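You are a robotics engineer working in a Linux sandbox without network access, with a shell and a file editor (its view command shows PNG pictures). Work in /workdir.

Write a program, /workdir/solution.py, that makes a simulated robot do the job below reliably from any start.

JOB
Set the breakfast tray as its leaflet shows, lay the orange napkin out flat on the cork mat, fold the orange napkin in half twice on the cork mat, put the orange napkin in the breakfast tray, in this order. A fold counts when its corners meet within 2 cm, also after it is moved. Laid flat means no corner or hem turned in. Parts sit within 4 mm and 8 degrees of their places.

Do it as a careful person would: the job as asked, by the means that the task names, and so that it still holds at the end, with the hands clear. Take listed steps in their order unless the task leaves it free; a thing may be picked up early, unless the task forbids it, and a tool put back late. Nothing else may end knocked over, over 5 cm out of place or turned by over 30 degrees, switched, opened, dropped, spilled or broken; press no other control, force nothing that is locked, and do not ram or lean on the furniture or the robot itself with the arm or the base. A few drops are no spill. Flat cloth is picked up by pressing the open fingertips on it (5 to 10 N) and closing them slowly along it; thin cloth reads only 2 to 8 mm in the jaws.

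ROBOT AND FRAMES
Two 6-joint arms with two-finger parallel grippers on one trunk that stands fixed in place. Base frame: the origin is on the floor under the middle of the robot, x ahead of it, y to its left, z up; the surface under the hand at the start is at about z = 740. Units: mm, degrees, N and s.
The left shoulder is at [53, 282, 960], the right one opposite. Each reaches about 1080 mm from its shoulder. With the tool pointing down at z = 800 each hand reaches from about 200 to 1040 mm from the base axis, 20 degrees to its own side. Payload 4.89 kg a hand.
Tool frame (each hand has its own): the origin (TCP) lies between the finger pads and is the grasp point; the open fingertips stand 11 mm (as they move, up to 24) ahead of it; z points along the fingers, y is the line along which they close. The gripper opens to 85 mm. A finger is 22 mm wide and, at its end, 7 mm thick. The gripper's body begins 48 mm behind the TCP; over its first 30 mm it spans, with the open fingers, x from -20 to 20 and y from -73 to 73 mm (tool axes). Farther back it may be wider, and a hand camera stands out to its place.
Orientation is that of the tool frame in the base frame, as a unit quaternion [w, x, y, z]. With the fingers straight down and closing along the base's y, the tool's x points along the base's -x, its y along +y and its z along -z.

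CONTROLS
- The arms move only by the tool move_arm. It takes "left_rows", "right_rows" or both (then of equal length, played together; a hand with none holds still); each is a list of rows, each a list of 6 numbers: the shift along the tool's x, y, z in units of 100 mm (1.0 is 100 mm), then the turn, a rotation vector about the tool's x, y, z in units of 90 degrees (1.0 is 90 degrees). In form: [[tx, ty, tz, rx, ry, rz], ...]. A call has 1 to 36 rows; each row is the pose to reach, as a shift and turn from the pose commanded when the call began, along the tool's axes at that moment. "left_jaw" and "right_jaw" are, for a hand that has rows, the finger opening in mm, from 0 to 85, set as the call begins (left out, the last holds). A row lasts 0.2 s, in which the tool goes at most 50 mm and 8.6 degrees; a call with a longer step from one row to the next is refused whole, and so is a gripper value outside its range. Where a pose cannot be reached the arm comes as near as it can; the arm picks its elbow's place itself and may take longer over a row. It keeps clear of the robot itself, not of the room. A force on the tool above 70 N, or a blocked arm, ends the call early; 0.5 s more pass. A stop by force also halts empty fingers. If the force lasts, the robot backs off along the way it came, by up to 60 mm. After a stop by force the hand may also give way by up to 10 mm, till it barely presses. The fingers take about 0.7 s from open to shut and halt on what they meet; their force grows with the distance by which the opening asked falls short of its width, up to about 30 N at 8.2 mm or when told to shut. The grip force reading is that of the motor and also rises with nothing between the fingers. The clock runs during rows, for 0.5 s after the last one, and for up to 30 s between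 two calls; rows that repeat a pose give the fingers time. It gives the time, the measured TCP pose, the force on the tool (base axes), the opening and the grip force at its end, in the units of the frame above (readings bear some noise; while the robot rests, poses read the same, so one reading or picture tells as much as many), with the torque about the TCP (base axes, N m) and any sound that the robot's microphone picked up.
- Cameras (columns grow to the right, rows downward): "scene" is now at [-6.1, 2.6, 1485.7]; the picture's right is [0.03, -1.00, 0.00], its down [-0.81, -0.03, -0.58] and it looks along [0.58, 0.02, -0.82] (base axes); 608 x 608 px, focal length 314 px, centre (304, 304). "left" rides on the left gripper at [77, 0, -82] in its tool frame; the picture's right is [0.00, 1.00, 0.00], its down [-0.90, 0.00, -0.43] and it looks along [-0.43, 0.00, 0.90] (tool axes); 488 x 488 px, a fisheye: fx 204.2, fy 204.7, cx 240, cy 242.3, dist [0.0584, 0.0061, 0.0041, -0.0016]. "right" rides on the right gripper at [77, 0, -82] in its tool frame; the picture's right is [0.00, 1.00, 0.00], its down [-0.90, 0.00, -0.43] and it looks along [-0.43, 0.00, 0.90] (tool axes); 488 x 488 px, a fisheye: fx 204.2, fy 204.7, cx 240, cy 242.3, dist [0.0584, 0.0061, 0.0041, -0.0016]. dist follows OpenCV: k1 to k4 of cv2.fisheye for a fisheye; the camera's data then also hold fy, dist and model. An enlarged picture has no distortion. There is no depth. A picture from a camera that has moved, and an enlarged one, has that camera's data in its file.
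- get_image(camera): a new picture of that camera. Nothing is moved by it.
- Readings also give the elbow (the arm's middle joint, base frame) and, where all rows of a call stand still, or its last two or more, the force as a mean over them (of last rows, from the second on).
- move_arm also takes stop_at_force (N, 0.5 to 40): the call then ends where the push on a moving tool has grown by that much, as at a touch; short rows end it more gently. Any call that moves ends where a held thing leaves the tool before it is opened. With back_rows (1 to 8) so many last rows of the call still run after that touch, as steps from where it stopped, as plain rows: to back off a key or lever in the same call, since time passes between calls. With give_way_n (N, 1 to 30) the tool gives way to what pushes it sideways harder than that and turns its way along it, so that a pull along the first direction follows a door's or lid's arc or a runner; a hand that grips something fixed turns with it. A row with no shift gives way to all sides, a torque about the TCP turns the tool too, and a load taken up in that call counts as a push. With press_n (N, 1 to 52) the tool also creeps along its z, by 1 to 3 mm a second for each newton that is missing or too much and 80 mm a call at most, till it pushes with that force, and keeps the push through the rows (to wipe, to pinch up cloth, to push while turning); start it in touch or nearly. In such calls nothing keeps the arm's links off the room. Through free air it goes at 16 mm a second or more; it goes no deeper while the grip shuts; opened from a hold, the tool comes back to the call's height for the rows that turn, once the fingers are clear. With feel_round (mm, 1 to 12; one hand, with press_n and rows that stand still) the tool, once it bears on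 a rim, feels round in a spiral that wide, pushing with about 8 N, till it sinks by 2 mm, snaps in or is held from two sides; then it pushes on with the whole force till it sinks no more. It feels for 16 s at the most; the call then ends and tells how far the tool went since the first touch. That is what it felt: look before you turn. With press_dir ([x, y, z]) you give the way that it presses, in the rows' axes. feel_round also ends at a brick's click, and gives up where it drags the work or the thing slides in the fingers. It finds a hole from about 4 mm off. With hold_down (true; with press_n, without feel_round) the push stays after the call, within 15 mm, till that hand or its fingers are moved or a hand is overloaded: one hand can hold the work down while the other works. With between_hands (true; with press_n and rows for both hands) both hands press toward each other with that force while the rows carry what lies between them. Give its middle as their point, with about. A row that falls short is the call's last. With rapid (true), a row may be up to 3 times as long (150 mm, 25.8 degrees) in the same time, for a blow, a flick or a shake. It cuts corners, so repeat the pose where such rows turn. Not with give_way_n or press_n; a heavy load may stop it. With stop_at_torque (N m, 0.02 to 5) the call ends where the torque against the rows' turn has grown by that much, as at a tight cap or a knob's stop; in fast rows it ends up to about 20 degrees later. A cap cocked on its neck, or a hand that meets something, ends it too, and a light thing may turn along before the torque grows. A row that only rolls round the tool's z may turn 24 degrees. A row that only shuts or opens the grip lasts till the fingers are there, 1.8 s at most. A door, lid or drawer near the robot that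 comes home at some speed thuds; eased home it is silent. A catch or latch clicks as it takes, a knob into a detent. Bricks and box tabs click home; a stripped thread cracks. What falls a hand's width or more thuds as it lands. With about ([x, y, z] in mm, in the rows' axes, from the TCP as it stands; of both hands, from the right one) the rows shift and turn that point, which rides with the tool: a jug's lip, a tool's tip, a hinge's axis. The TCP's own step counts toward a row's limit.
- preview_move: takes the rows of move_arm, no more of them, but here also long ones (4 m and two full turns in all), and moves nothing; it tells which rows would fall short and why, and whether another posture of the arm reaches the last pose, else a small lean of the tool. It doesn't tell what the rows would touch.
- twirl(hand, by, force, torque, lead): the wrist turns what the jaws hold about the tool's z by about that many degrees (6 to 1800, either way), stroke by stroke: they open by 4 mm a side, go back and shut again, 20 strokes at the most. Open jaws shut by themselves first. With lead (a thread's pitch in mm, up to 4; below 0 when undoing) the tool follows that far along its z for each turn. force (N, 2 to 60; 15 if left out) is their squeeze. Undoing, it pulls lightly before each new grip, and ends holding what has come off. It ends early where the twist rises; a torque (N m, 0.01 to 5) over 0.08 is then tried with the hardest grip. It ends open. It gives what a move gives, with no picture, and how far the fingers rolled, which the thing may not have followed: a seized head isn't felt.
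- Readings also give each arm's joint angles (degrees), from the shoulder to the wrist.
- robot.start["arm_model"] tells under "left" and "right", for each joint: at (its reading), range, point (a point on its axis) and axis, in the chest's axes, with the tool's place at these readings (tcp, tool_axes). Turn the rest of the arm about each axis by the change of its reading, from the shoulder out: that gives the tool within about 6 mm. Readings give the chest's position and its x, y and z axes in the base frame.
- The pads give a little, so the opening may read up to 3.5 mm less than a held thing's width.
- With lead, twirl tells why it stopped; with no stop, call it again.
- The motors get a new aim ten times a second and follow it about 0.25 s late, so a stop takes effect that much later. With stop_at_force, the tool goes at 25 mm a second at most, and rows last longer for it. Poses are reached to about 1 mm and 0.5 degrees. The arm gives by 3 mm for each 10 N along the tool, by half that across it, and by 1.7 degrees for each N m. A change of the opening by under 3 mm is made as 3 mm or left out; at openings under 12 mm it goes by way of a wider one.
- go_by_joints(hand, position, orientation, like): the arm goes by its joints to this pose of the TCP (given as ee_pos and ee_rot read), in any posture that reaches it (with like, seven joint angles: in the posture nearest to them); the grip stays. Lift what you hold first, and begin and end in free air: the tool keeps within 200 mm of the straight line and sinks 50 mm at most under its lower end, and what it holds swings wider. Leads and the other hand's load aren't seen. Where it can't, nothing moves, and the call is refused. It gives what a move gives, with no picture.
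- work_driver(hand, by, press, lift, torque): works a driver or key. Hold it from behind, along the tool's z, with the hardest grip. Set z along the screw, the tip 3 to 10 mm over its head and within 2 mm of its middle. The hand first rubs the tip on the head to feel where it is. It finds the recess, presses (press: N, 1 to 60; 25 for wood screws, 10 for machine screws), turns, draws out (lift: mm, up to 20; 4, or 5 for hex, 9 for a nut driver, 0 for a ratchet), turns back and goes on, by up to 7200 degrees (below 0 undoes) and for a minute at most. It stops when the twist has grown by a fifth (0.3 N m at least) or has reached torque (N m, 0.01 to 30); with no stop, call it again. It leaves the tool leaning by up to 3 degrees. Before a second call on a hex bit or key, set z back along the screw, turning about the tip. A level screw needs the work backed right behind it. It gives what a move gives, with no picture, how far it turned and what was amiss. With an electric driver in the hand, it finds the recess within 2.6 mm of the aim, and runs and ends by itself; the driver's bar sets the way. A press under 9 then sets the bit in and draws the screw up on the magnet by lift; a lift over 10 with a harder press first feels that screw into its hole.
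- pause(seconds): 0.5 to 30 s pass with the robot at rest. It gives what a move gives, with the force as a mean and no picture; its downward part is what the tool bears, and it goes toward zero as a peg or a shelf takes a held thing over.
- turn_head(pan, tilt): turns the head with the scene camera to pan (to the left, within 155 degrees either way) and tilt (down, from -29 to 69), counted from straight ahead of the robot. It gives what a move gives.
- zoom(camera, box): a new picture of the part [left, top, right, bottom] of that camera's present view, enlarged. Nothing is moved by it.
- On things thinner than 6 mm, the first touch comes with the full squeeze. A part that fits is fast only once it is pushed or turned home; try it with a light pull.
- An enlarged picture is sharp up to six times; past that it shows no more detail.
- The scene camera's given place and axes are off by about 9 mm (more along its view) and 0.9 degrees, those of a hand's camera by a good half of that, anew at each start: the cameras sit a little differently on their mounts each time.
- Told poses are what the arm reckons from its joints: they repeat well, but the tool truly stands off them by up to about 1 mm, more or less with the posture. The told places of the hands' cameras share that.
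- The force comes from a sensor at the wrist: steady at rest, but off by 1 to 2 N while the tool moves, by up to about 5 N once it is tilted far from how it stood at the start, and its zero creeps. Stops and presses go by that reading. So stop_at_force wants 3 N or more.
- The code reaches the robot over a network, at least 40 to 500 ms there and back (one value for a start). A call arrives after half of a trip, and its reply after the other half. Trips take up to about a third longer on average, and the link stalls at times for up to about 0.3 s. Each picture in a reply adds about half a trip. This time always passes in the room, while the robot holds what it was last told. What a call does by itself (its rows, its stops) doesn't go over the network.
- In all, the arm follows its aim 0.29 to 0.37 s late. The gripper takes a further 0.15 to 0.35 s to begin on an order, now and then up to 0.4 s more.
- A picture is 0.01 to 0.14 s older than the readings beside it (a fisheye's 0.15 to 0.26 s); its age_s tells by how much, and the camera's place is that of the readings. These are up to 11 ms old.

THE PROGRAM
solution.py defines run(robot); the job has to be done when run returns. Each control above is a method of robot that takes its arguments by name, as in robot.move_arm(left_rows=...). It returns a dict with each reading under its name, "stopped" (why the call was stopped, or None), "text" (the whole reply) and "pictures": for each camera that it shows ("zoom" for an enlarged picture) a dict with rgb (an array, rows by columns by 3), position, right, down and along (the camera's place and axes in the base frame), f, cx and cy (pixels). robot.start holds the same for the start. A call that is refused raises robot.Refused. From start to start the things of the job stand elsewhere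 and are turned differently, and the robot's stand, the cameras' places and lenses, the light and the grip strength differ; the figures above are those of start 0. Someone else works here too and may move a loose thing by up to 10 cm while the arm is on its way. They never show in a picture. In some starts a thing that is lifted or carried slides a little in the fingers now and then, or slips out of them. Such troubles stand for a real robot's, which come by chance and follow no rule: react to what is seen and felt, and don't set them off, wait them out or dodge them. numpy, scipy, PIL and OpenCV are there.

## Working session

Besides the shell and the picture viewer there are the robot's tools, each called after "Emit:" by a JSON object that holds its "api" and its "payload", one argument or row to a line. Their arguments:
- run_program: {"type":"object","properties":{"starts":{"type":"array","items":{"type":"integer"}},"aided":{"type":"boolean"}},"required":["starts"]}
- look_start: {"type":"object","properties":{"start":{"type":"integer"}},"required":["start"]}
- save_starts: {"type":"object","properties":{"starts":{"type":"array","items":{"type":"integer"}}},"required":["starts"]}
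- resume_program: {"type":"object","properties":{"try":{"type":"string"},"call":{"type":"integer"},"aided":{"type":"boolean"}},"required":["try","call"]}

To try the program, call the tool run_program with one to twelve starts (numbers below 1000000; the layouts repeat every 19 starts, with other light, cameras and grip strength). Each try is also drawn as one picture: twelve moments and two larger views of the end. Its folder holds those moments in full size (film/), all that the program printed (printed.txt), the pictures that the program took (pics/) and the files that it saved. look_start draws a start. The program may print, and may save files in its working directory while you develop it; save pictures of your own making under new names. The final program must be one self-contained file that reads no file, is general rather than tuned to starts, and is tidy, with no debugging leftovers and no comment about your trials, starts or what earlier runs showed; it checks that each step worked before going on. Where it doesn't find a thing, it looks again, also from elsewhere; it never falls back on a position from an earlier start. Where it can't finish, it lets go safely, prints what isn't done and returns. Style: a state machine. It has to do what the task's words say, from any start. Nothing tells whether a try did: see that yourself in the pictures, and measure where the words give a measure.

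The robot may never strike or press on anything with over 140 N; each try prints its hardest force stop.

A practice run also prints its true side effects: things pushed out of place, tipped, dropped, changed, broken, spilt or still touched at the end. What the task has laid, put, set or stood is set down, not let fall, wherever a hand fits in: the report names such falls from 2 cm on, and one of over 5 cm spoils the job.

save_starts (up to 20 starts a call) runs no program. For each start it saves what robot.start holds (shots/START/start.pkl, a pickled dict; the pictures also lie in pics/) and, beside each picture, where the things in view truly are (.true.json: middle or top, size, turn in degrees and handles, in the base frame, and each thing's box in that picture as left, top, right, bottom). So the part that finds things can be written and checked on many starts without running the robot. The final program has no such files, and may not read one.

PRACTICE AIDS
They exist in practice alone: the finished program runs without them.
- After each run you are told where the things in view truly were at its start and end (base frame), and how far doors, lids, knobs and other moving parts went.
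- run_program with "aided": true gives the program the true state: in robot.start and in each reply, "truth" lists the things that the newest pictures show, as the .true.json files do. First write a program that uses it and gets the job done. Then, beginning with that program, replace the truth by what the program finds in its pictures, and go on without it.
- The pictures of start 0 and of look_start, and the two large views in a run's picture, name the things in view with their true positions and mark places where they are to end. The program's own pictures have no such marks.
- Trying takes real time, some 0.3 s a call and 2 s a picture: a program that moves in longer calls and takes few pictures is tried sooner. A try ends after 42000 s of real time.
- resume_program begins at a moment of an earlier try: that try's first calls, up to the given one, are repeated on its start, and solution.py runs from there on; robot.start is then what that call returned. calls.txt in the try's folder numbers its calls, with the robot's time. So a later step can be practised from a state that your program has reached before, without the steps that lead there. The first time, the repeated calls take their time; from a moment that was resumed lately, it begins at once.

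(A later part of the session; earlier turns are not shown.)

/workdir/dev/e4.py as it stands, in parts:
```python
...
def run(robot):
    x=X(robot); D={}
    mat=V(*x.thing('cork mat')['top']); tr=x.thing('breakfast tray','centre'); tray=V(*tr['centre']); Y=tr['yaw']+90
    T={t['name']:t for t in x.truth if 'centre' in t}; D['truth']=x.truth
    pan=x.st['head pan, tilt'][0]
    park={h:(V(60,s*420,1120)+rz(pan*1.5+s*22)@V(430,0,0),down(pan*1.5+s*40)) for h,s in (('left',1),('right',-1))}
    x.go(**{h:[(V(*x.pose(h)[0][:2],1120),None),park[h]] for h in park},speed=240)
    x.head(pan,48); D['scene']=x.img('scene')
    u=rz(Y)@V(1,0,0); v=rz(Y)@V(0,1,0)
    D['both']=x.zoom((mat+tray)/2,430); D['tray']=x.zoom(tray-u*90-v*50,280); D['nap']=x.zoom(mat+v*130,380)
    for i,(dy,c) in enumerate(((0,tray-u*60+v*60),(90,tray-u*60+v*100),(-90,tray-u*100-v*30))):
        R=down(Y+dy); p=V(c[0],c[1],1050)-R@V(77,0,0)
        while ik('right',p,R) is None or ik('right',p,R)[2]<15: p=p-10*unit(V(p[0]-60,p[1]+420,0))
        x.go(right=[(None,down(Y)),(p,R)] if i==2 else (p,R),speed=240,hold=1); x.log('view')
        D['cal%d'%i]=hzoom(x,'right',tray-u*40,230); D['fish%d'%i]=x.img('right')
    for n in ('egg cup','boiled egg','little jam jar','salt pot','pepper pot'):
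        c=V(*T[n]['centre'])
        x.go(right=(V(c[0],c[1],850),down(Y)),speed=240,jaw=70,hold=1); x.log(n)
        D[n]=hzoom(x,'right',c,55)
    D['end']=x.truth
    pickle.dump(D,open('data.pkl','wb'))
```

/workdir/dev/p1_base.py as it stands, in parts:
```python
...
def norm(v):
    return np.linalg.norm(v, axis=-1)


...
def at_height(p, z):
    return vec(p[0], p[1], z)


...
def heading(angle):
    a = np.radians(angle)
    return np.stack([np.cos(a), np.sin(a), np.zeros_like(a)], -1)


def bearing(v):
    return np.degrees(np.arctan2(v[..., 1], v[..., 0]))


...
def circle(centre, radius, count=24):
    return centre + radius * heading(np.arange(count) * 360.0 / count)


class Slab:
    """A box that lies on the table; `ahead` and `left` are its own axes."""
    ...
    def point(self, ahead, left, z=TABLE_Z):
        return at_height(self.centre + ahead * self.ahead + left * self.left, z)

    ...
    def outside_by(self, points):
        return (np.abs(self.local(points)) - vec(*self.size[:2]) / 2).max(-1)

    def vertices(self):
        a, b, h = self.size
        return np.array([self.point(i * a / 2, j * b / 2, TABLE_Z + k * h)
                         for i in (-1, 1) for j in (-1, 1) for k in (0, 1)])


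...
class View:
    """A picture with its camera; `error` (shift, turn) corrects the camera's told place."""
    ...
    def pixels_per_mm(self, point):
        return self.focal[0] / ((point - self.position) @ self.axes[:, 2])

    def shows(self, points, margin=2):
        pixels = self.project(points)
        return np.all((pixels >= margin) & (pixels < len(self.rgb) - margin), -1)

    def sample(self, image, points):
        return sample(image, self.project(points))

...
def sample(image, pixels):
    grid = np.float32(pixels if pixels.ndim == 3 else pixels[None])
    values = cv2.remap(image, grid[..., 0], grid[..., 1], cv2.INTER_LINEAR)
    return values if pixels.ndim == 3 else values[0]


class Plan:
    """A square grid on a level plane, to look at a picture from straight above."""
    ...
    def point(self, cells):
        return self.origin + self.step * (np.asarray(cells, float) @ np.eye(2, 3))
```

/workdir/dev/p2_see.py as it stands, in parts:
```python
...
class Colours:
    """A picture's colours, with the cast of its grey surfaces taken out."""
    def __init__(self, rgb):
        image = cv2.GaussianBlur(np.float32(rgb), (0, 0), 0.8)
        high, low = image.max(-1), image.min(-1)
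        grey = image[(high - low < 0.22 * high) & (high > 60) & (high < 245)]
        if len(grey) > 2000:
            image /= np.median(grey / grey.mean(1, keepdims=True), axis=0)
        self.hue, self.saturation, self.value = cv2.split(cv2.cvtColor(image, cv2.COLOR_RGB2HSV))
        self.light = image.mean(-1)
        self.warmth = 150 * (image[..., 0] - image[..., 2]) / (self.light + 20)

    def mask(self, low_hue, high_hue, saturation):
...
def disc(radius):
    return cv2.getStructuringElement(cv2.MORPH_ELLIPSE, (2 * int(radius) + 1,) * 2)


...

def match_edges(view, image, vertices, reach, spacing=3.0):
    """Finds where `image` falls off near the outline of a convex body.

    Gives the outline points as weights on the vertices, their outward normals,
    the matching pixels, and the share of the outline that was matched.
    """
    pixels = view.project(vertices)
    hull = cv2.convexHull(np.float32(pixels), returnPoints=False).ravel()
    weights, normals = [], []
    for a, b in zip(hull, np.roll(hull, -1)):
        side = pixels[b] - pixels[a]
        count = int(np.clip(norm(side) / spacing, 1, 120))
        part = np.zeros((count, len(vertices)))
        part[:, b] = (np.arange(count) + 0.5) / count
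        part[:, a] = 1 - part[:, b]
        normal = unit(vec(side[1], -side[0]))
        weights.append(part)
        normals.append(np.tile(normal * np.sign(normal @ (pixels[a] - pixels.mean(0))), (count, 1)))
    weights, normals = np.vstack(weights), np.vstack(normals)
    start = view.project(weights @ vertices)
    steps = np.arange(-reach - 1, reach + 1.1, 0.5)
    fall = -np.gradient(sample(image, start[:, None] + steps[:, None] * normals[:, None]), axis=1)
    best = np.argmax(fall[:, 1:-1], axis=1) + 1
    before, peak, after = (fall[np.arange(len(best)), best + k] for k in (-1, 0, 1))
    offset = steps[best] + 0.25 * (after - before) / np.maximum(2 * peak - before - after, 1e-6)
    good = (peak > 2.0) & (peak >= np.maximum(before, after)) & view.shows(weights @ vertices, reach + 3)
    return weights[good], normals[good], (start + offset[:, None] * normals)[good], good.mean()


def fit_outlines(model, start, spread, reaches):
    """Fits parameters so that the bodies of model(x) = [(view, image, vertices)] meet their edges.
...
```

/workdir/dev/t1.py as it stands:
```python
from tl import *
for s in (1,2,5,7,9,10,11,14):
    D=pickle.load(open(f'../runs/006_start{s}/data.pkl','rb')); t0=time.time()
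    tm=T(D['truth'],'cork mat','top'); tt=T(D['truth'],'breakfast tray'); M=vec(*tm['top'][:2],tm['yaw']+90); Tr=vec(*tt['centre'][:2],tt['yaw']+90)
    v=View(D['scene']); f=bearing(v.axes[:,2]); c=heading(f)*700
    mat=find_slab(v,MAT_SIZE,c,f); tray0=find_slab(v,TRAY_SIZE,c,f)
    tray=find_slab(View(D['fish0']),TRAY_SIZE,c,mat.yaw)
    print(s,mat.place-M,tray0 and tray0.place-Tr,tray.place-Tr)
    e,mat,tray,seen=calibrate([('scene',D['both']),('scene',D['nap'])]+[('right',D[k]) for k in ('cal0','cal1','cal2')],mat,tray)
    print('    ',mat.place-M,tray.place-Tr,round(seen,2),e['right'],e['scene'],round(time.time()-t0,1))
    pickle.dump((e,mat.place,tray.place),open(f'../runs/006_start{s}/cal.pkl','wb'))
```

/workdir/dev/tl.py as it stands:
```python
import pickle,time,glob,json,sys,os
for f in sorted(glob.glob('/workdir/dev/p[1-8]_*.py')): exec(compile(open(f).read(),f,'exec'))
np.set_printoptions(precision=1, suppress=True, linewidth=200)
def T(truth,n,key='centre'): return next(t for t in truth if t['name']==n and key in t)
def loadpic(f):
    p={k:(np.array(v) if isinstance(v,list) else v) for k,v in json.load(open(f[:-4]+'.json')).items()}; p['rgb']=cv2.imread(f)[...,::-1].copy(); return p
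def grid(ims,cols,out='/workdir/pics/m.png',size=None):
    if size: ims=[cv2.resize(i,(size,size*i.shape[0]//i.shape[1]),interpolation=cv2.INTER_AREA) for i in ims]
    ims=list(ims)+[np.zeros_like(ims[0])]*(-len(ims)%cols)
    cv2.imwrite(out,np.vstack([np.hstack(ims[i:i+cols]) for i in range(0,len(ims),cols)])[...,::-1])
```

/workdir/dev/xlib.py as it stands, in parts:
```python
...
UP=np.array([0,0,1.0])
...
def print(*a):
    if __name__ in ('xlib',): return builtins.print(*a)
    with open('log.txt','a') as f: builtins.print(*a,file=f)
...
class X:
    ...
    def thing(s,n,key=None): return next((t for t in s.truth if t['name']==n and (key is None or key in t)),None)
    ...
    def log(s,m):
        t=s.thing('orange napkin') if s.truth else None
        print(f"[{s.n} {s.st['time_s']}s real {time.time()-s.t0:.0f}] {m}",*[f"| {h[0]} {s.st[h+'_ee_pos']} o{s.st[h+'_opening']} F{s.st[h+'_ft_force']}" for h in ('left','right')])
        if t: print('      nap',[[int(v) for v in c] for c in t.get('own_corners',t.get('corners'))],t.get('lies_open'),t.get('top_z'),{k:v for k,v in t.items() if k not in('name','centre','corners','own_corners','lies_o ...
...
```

View /workdir/pics/m.png

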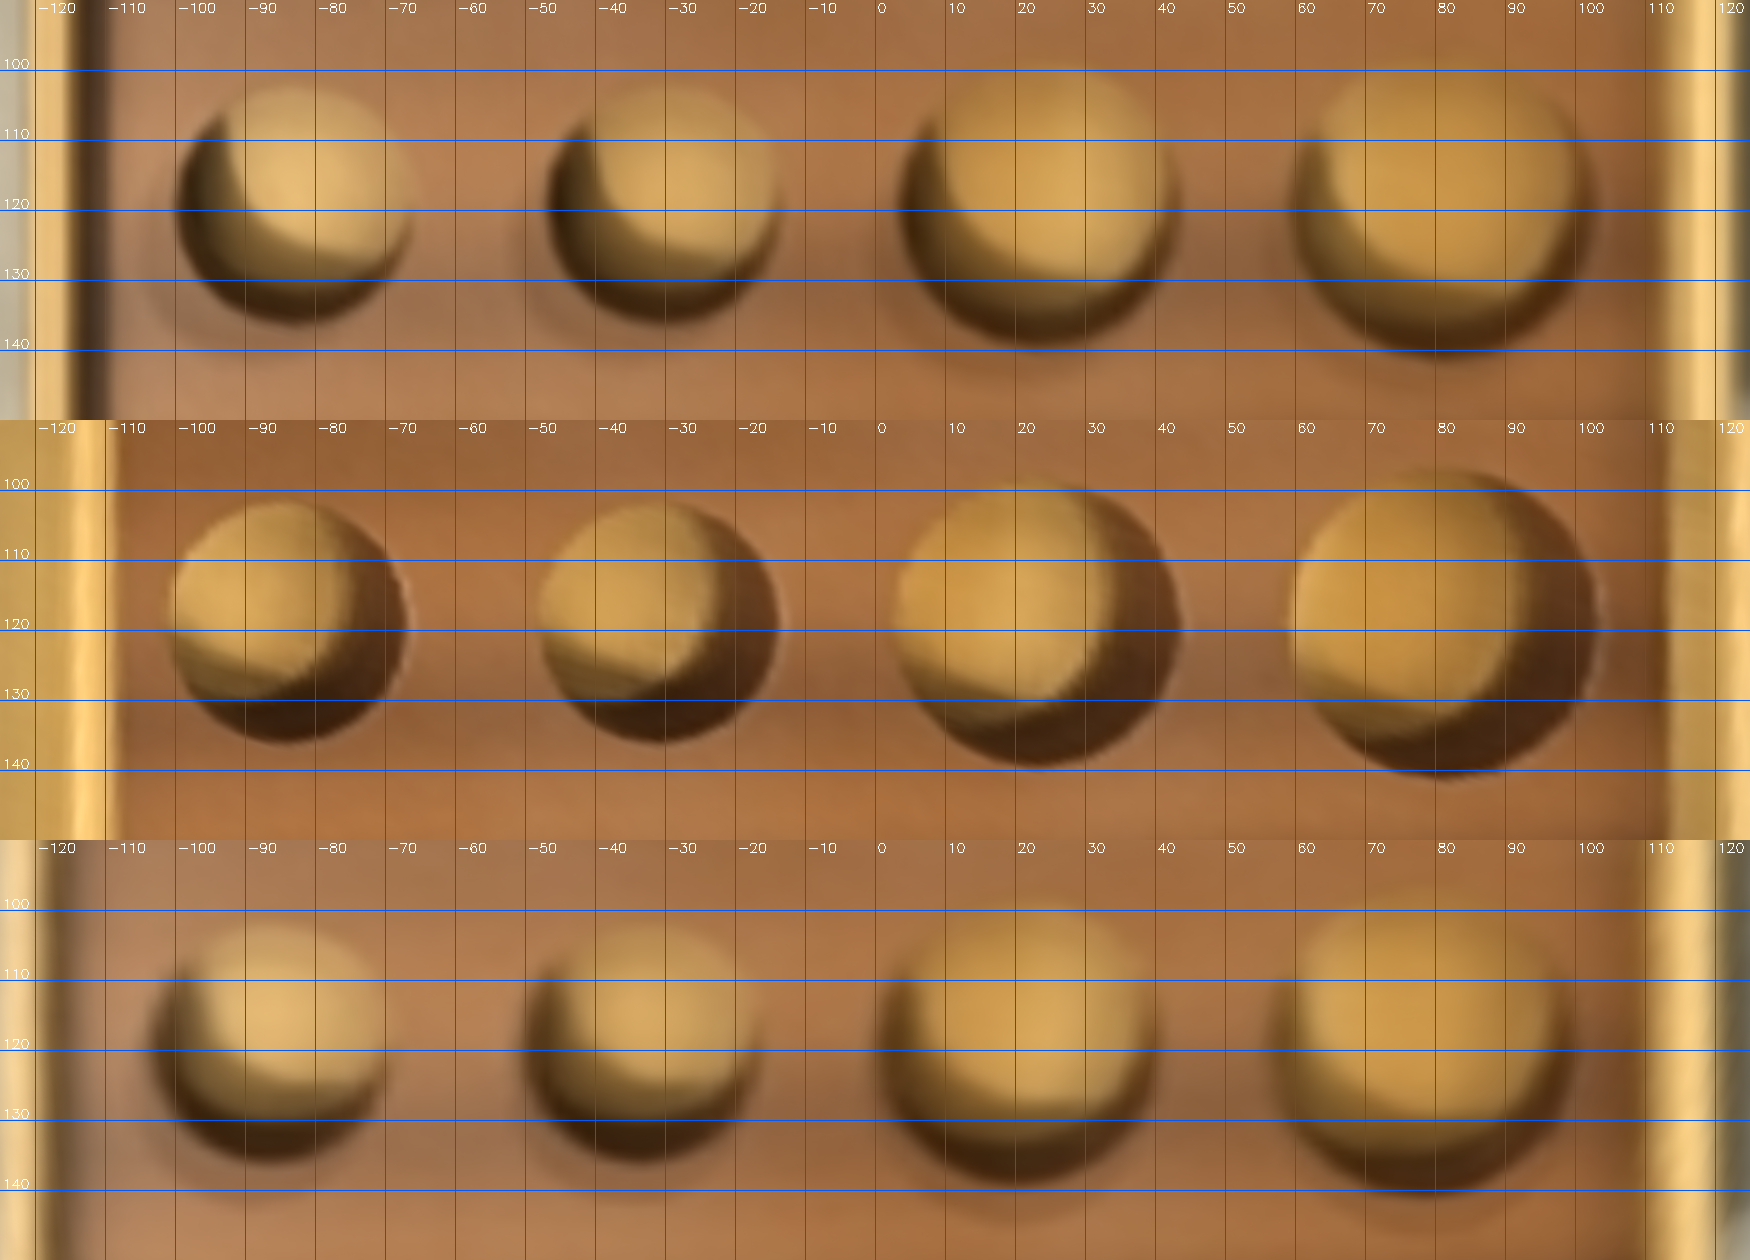

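```bash
cd /workdir
cd dev; python3 - <<'EOF'
s=open('p2_see.py').read()
s=s.replace("""        self.light = image.mean(-1)
        self.warmth = 150 * (image[..., 0] - image[..., 2]) / (self.light + 20)
""","""        self.image, self.light, self.warmth = image, image.mean(-1), image[..., 0] - image[..., 2]
""")
s=s.replace("""def match_edges(view, image, vertices, reach, spacing=3.0):
    \"\"\"Finds where `image` falls off near the outline of a convex body.
""","""def match_edges(view, image, vertices, reach, spacing=3.0):
    \"\"\"Finds where `image` falls off near the outline of a convex body, its shaded foot left out.
""")
s=s.replace("""    good = (peak > 2.0) & (peak >= np.maximum(before, after)) & view.shows(weights @ vertices, reach + 3)
    return weights[good], normals[good], (start + offset[:, None] * normals)[good], good.mean()
""","""    heights = weights @ vertices[:, 2]
    clear = (heights > vertices[:, 2].max() - 4) | (heights > TABLE_Z + 20)
    good = clear & (peak > 1.5) & (peak >= np.maximum(before, after)) & view.shows(weights @ vertices, reach + 3)
    return weights[good], normals[good], (start + offset[:, None] * normals)[good], good.sum() / max(clear.sum(), 1)
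""")
open('p2_see.py','w').write(s)
EOF
python3 t1.py | grep '^  '; cat > t3.py <<'EOF'
from tl import *
def body(c,prof): return np.vstack([circle(c+UP*z,r,36) for r,z in prof])
for s in (1,2,5,7,9,10,11,14):
    D=pickle.load(open(f'../runs/006_start{s}/data.pkl','rb')); e,m,t=pickle.load(open(f'../runs/006_start{s}/cal.pkl','rb'))
    c=vec(*T(D['truth'],'boiled egg')['centre'])-UP*27
    vs=[View(D[k],e['right']) for k in ('cal0','boiled egg')]+([View(D['tray'],e['scene'])] if s!=14 else []); W=[Colours(v.rgb).warmth for v in vs]
    a=np.linspace(0,np.pi,25)
    def model(x):
        prof=np.c_[x[2]*np.sin(a)*(1+x[3]*np.cos(a)),27-27*np.cos(a)]
        return [(v,w,body(c+vec(x[0],x[1],0)+(vec(x[4],x[5],0) if i==2 else 0),prof)) for i,(v,w) in enumerate(zip(vs,W))]
    x,seen=fit_outlines(model,vec(0,0,20.5,.1,0,0),vec(5,5,3,.5,5,5),(10,4,2,2))
    out=[]
    for n,z in (('egg cup',46),('boiled egg',35),('little jam jar',45)):
        p=at_height(T(D['truth'],n)['centre'],740+z); C=Colours(vs[0].rgb); q=circle(p,10)
        out.append([round(float(np.median(vs[0].sample(i,q))),2) for i in (C.hue,C.saturation,C.value)])
    tr=Slab(TRAY_SIZE,*t)
    for p in (tr.point(0,0),tr.point(0,-90),tr.point(0,215)):
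        out.append([round(float(np.median(vs[0].sample(i,circle(p,5)))),2) for i in (C.hue,C.saturation)])
    print(s,np.round(x,2).tolist(),np.round(seen,2),out)
EOF
python3 t3.py
```

```text
     [-1.5  1.7  0.3] [0.5 1.1 0.3] 0.81 [ 5.5  1.3 -2.6 -0.2  0.2 -0. ] [-7.7 -1.3 -6.   1.2 -0.5 -0.2] 1.6
     [ 0.1  1.7 -0.2] [-1.1  0.7 -0.2] 0.84 [ 4.1  0.3 -2.1 -0.5 -0.4  0.3] [  6.   -0.8 -13.2   0.9   0.8  -0. ] 1.3
     [ 0.5 -0.  -0.2] [-1.2 -1.2 -0.2] 0.82 [ 3.8  4.3  6.  -0.   0.2 -0.3] [-0.3  9.3  1.3 -0.1 -0.   0.7] 1.6
     [-1.3  1.2  0.2] [-0.5  0.5  0.1] 0.82 [ 0.4 -3.4 -4.6  0.   0.1 -0.2] [ -6.5   1.6 -12.2  -0.2   0.1  -0.1] 1.6
     [ 0.7  0.3 -0.1] [-0.  -0.8 -0.1] 0.81 [-2.4  3.   1.7 -0.3  0.6  0.4] [-2.9  5.7  7.7 -0.6 -0.5 -0.4] 1.6
     [-0.1  1.1 -0.1] [-1.1  0.3 -0.1] 0.81 [-1.2  2.2 -0.3 -0.5  0.1 -0.3] [-4.5  0.3  4.5 -0.4  0.5  0.3] 1.7
     [-0.5  1.   0. ] [-0.6  0.1  0. ] 0.81 [-2.8  2.4 14.2 -0.8 -0.3  0. ] [ -2.6   7.5 -28.1   0.2   0.5   0.3] 1.5
     [-2.2 -0.1  0.2] [-2.2 -1.2  0.2] 0.72 [ 1.6  2.3 -1.4  0.1  0.3 -0.3] [-1.3  1.6 -4.5 -0.4 -0.3  0.1] 1.7
1 [0.85, 1.17, 20.43, 0.06, -0.13, -1.34] [0.9 1.  1. ] [[218.11, 0.73, 83.0], [28.04, 0.44, 159.9], [0.0, 0.0, 0.0], [37.84, 0.48], [25.05, 0.51], [33.35, 0.45]]
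2 [-1.23, 0.24, 20.31, 0.03, -1.96, 0.16] [0.5 1.  0.3] [[217.76, 0.65, 61.02], [27.27, 0.49, 130.22], [48.44, 0.68, 187.03], [37.78, 0.53], [25.46, 0.56], [33.57, 0.48]]
5 [-1.43, -1.02, 20.23, 0.01, -2.6, 0.84] [1. 1. 1.] [[215.76, 0.72, 93.8], [27.53, 0.47, 139.32], [48.54, 0.54, 208.67], [38.42, 0.46], [25.59, 0.49], [34.83, 0.42]]
7 [-0.86, 0.29, 20.41, 0.05, -1.43, -0.14] [1. 1. 1.] [[219.31, 0.69, 73.97], [27.46, 0.47, 146.76], [47.31, 0.71, 148.0], [38.46, 0.51], [24.8, 0.54], [33.7, 0.46]]
9 [0.19, 1.11, 20.37, -0.01, -2.43, -0.82] [1. 1. 1.] [[218.71, 0.71, 79.99], [27.52, 0.42, 156.74], [48.61, 0.58, 195.71], [38.46, 0.46], [24.81, 0.49], [33.81, 0.42]]
10 [-1.28, 0.53, 20.46, 0.06, -1.06, -0.36] [0.7 1.  1. ] [[219.1, 0.73, 65.77], [27.5, 0.47, 137.06], [47.33, 0.69, 173.3], [37.13, 0.51], [25.65, 0.51], [33.4, 0.44]]
11 [0.08, -0.16, 20.63, 0.08, -3.17, 1.18] [1. 1. 1.] [[215.14, 0.72, 103.65], [28.56, 0.45, 179.24], [48.32, 0.68, 198.93], [38.86, 0.49], [25.2, 0.52], [34.0, 0.46]]
14 [-1.41, -0.1, 20.35, 0.03, 0.0, 0.0] [1. 1.] [[218.95, 0.64, 107.85], [28.58, 0.45, 193.59], [48.53, 0.67, 219.27], [38.85, 0.47], [25.42, 0.5], [35.19, 0.41]]
```

```bash
cd /workdir/dev; cat > p3_parts.py <<'EOF'
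# ------------------------------------------------------------------- parts

# tips: the fingertips' height over the part's foot; hole: its place along the rack;
# seat: the height of its foot over the tray's floor. The order is the leaflet's.
Part = namedtuple("Part", "name kind tips hole seat")
PARTS = (
    Part("egg cup", "cup", 26.0, 80.5, 0.0),
    Part("boiled egg", "egg", 22.0, 80.5, 22.0),
    Part("jam jar", "jar", 22.0, 22.5, 0.0),
    Part("salt pot", "pot", 25.0, -31.5, 0.0),
    Part("pepper pot", "pot", 25.0, -84.0, 0.0),
)
RACK_LINE = -119.0
RACK_DEPTH = 10.0

# mark: the height of the round feature by which a thing is found; hues: that feature's colour.
Shape = namedtuple("Shape", "radius height mark hues")
SHAPES = {
    "cup": Shape(24.0, 46.0, 46.0, (195, 235, 0.35)),
    "egg": Shape(20.4, 54.0, 27.0, (19, 31.5, 0.25)),
    "jar": Shape(19.5, 45.0, 45.0, (43, 58, 0.3)),
    "pot": Shape(16.0, 56.0, 56.0, None),
    "ring": Shape(24.0, 12.0, 12.0, None),
}
CAP_HOLES_RADIUS = 5.6

Thing = namedtuple("Thing", "kind foot")


def seat_of(part, tray):
    return tray.point(part.hole, RACK_LINE, TRAY_FLOOR_Z + part.seat)


def feature_vertices(kind, foot):
    """The egg's shell, or the top rim of any other thing."""
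    shape = SHAPES[kind]
    if kind == "egg":
        a = np.linspace(0.0, np.pi, 21)
        profile = zip(shape.radius * np.sin(a) * (1 + 0.04 * np.cos(a)), shape.mark * (1 - np.cos(a)))
    else:
        profile = [(shape.radius, shape.height), (shape.radius, shape.height - (7 if kind == "jar" else 1))]
    return np.vstack([circle(foot + z * UP, radius, 36) for radius, z in profile])


def band_kernel(inner, outer, step):
    cells = np.arange(-int(outer / step), int(outer / step) + 1) * step
    radius = np.hypot(*np.meshgrid(cells, cells))
    band = np.float32((radius >= inner) & (radius <= outer))
    return band / band.sum()


def band_mean(image, inner, outer, step):
    return cv2.filter2D(np.float32(image), -1, band_kernel(inner, outer, step))


def peaks(score, plan, least, count):
    """The best few places of a score map, at least 25 mm apart."""
    score = score.copy()
    for _ in range(count):
        _, best, _, cell = cv2.minMaxLoc(score)
        if best < least:
            return
        yield plan.point(cell)
        cv2.circle(score, cell, int(25 / plan.step), 0, -1)


def feature_image(colours, kind):
    if kind == "jar":
        return colours.image[..., 1] - colours.image[..., 2]
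    return -colours.warmth if kind == "cup" else colours.warmth


def find_coloured(view, colours, kind, around, half):
    """The foot of the cup, egg or jar that stands on the level of `around`, or None."""
    shape = SHAPES[kind]
    plan = Plan(around + shape.mark * UP, half, 2.0)
    mask = view.sample(colours.mask(*shape.hues), plan.points)
    score = (band_mean(mask, 0, 0.9 * shape.radius, plan.step)
             - band_mean(mask, 1.25 * shape.radius, 1.7 * shape.radius, plan.step))
    image = feature_image(colours, kind)
    for place in peaks(score, plan, 0.55, 3):
        scale = view.pixels_per_mm(place)
        xy, seen = fit_outlines(lambda x: [(view, image, feature_vertices(kind, at_height(x, around[2])))],
                                place[:2], vec(10, 10), (5 * scale, 2 * scale, 2))
        if seen[0] > 0.6:
            return at_height(xy, around[2])
    return None


def find_pots(view, colours, around, half):
    """The feet of the pots on the level of `around`, known by the six holes in their caps."""
    shade = -np.log(colours.light + 10)
    plan = Plan(around + SHAPES["pot"].mark * UP, half, 0.7)
    x, y = np.meshgrid(*[np.arange(-12, 13) * plan.step] * 2)
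    pattern = np.exp(-(np.hypot(x, y) - CAP_HOLES_RADIUS) ** 2 / 1.5 + 6j * np.arctan2(y, x))
    pattern /= np.abs(pattern).sum()
    top = view.sample(shade, plan.points)
    score = np.hypot(cv2.filter2D(top, -1, pattern.real), cv2.filter2D(top, -1, pattern.imag))
    rim = circle(np.zeros(3), CAP_HOLES_RADIUS, 72)
    feet = []
    for place in peaks(score, plan, 0.02, 30):
        centres = Plan(place, 1.0, 0.1).points.reshape(-1, 3)
        rings = view.sample(shade, centres[:, None] + rim).reshape(-1, 6, 12)
        holes = rings - np.roll(rings, 6, axis=2)
        centre, phase = np.unravel_index(np.argmax(holes.mean(1)), (len(centres), 12))
        depths = holes[centre, :, phase]
        if depths.min() > max(0.06, 0.45 * depths.mean()):
            feet.append(at_height(centres[centre], around[2]))
    return feet[:2]


def find_ring(view, colours, around, half):
    plan = Plan(around + SHAPES["ring"].mark * UP, half, 2.0)
    white = np.log(view.sample(colours.image.min(-1), plan.points) + 10)
    score = band_mean(white, 16, 22, plan.step) - np.maximum(
        band_mean(white, 0, 11, plan.step), band_mean(cv2.dilate(white, disc(1)), 30, 36, plan.step))
    return next((at_height(place, around[2]) for place in peaks(score, plan, 0.2, 1)), None)


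def find_things(view, around, half, kinds=tuple(SHAPES)):
    """The things that stand upright on the level of `around`, within `half` of it."""
    colours = Colours(view.rgb)
    things = []
    for kind in kinds:
        if kind == "pot":
            feet = find_pots(view, colours, around, half)
        elif kind == "ring":
            feet = [find_ring(view, colours, around, half)]
        else:
            feet = [find_coloured(view, colours, kind, around, half)]
        things += [Thing(kind, foot) for foot in feet if foot is not None]
    return things


def paleness(view, foot):
    """How light the side of a pot looks beside the table around it."""
    light = Colours(view.rgb).light
    facing = bearing(view.position - foot)
    wall = [foot + SHAPES["pot"].radius * heading(facing + turn) + z * UP
            for turn in range(-30, 31, 10) for z in range(8, 33, 4)]
    table = np.percentile(view.sample(light, circle(foot, 45)), 65)
    return float(np.median(view.sample(light, np.array(wall))) / table)


def finger_room(foot, yaw, opening, others, tray):
    """The least gap between the open fingers around `foot` and the other things."""
    marks = np.array([foot + a * heading(yaw) + side * (opening / 2 + b) * heading(yaw + 90.0)
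                      for a in (-11, 0, 11) for b in (0, 13) for side in (-1, 1)])
    gaps = [norm((marks - other.foot)[:, :2]).min() - SHAPES[other.kind].radius for other in others]
    return min(gaps + [np.abs(tray.outside_by(marks) + 4).min() + 2])


EOF
cat > t4.py <<'EOF'
from tl import *
N={'cup':['egg cup'],'egg':['boiled egg'],'jar':['little jam jar'],'pot':['salt pot','pepper pot'],'ring':['egg ring']}
def rep(v,th,D):
    o=[]
    for t in th:
        d,n=min(((t.foot-T(tr,n)['centre'])[:2].tolist(),n) if 0 else (norm((t.foot-T(tr,n)['centre'])[:2]),n) for n in N[t.kind] for tr in (D['truth'],D['end']))
        o.append('%s %.1f'%(n.split()[0] if t.kind=='pot' else t.kind,d)+(' (%.2f)'%paleness(v,t.foot) if t.kind=='pot' else ''))
    return ', '.join(o)
for s in (1,2,5,7,9,10,11,14):
    D=pickle.load(open(f'../runs/006_start{s}/data.pkl','rb')); e,m,t=pickle.load(open(f'../runs/006_start{s}/cal.pkl','rb')); tr=Slab(TRAY_SIZE,*t)
    t0=time.time(); v=View(D['cal0'],e['right']); print(s,rep(v,find_things(v,tr.point(-100,0),330),D),round(time.time()-t0,1))
    o=[]
    for n in ('egg cup','boiled egg','little jam jar','salt pot','pepper pot'):
        v=View(D[n],e['right']); o.append(rep(v,find_things(v,at_height(T(D['truth'],n)['centre'],740),80),D))
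    print('     ',' | '.join(o))
EOF
python3 t4.py
```

```text
1 cup 0.5, egg 2.8, ring 77.4 0.7
      cup 2.1, ring 154.5 | egg 3.6, ring 43.9 | jar 2.2, ring 137.1 | salt 1.1 (1.10), ring 247.0 | pepper 1.9 (0.83), ring 372.0
2 cup 1.5, jar 1.6, ring 3.2 0.8
      cup 0.1, ring 185.7 | egg 1.2, ring 152.5 | jar 1.0, ring 111.4 | salt 0.7 (1.34), ring 97.2 | pepper 0.9 (0.81), ring 267.6
5 cup 2.3, egg 4.6, jar 1.0, ring 356.6 0.7
      cup 0.9, ring 237.4 | egg 1.7, ring 69.8 | jar 1.2, ring 107.9 | salt 0.6 (1.08) | pepper 1.2 (0.92), ring 34.0
7 cup 0.7, egg 0.8, jar 2.4, ring 0.6 0.6
      cup 0.8, ring 142.0 | egg 1.0, ring 226.3 | jar 1.6, ring 197.9 | salt 0.6 (1.19), ring 228.9 | pepper 1.1 (1.05), ring 275.7
9 cup 1.0, egg 0.6, jar 1.4, ring 2.1 0.7
      cup 1.4, ring 119.9 | egg 1.3, ring 121.9 | jar 0.9, ring 219.7 | salt 2.1 (1.11), ring 309.7 | pepper 2.4 (0.86), ring 65.2
10 cup 1.7, egg 2.3, jar 2.7, ring 1.2 0.6
      cup 1.2, ring 123.2 | egg 1.5 | jar 2.3, ring 213.9 | salt 1.1 (1.19), ring 354.0 | pepper 1.4 (0.69), ring 244.2
11 cup 0.6, egg 0.7, jar 2.7, ring 402.1 0.6
      cup 0.9, ring 208.3 | egg 0.2, ring 145.3 | jar 1.1, ring 200.2 | salt 0.4 (1.19), ring 255.0 | pepper 0.6 (0.93), ring 267.2
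14 cup 2.5, egg 2.7, jar 2.4, ring 320.6 0.6
      cup 1.1, ring 145.9 | egg 1.4, ring 252.1 | jar 1.7, ring 215.6 | salt 0.7 (1.20), ring 282.2 | pepper 0.2 (0.90), ring 230.0
```

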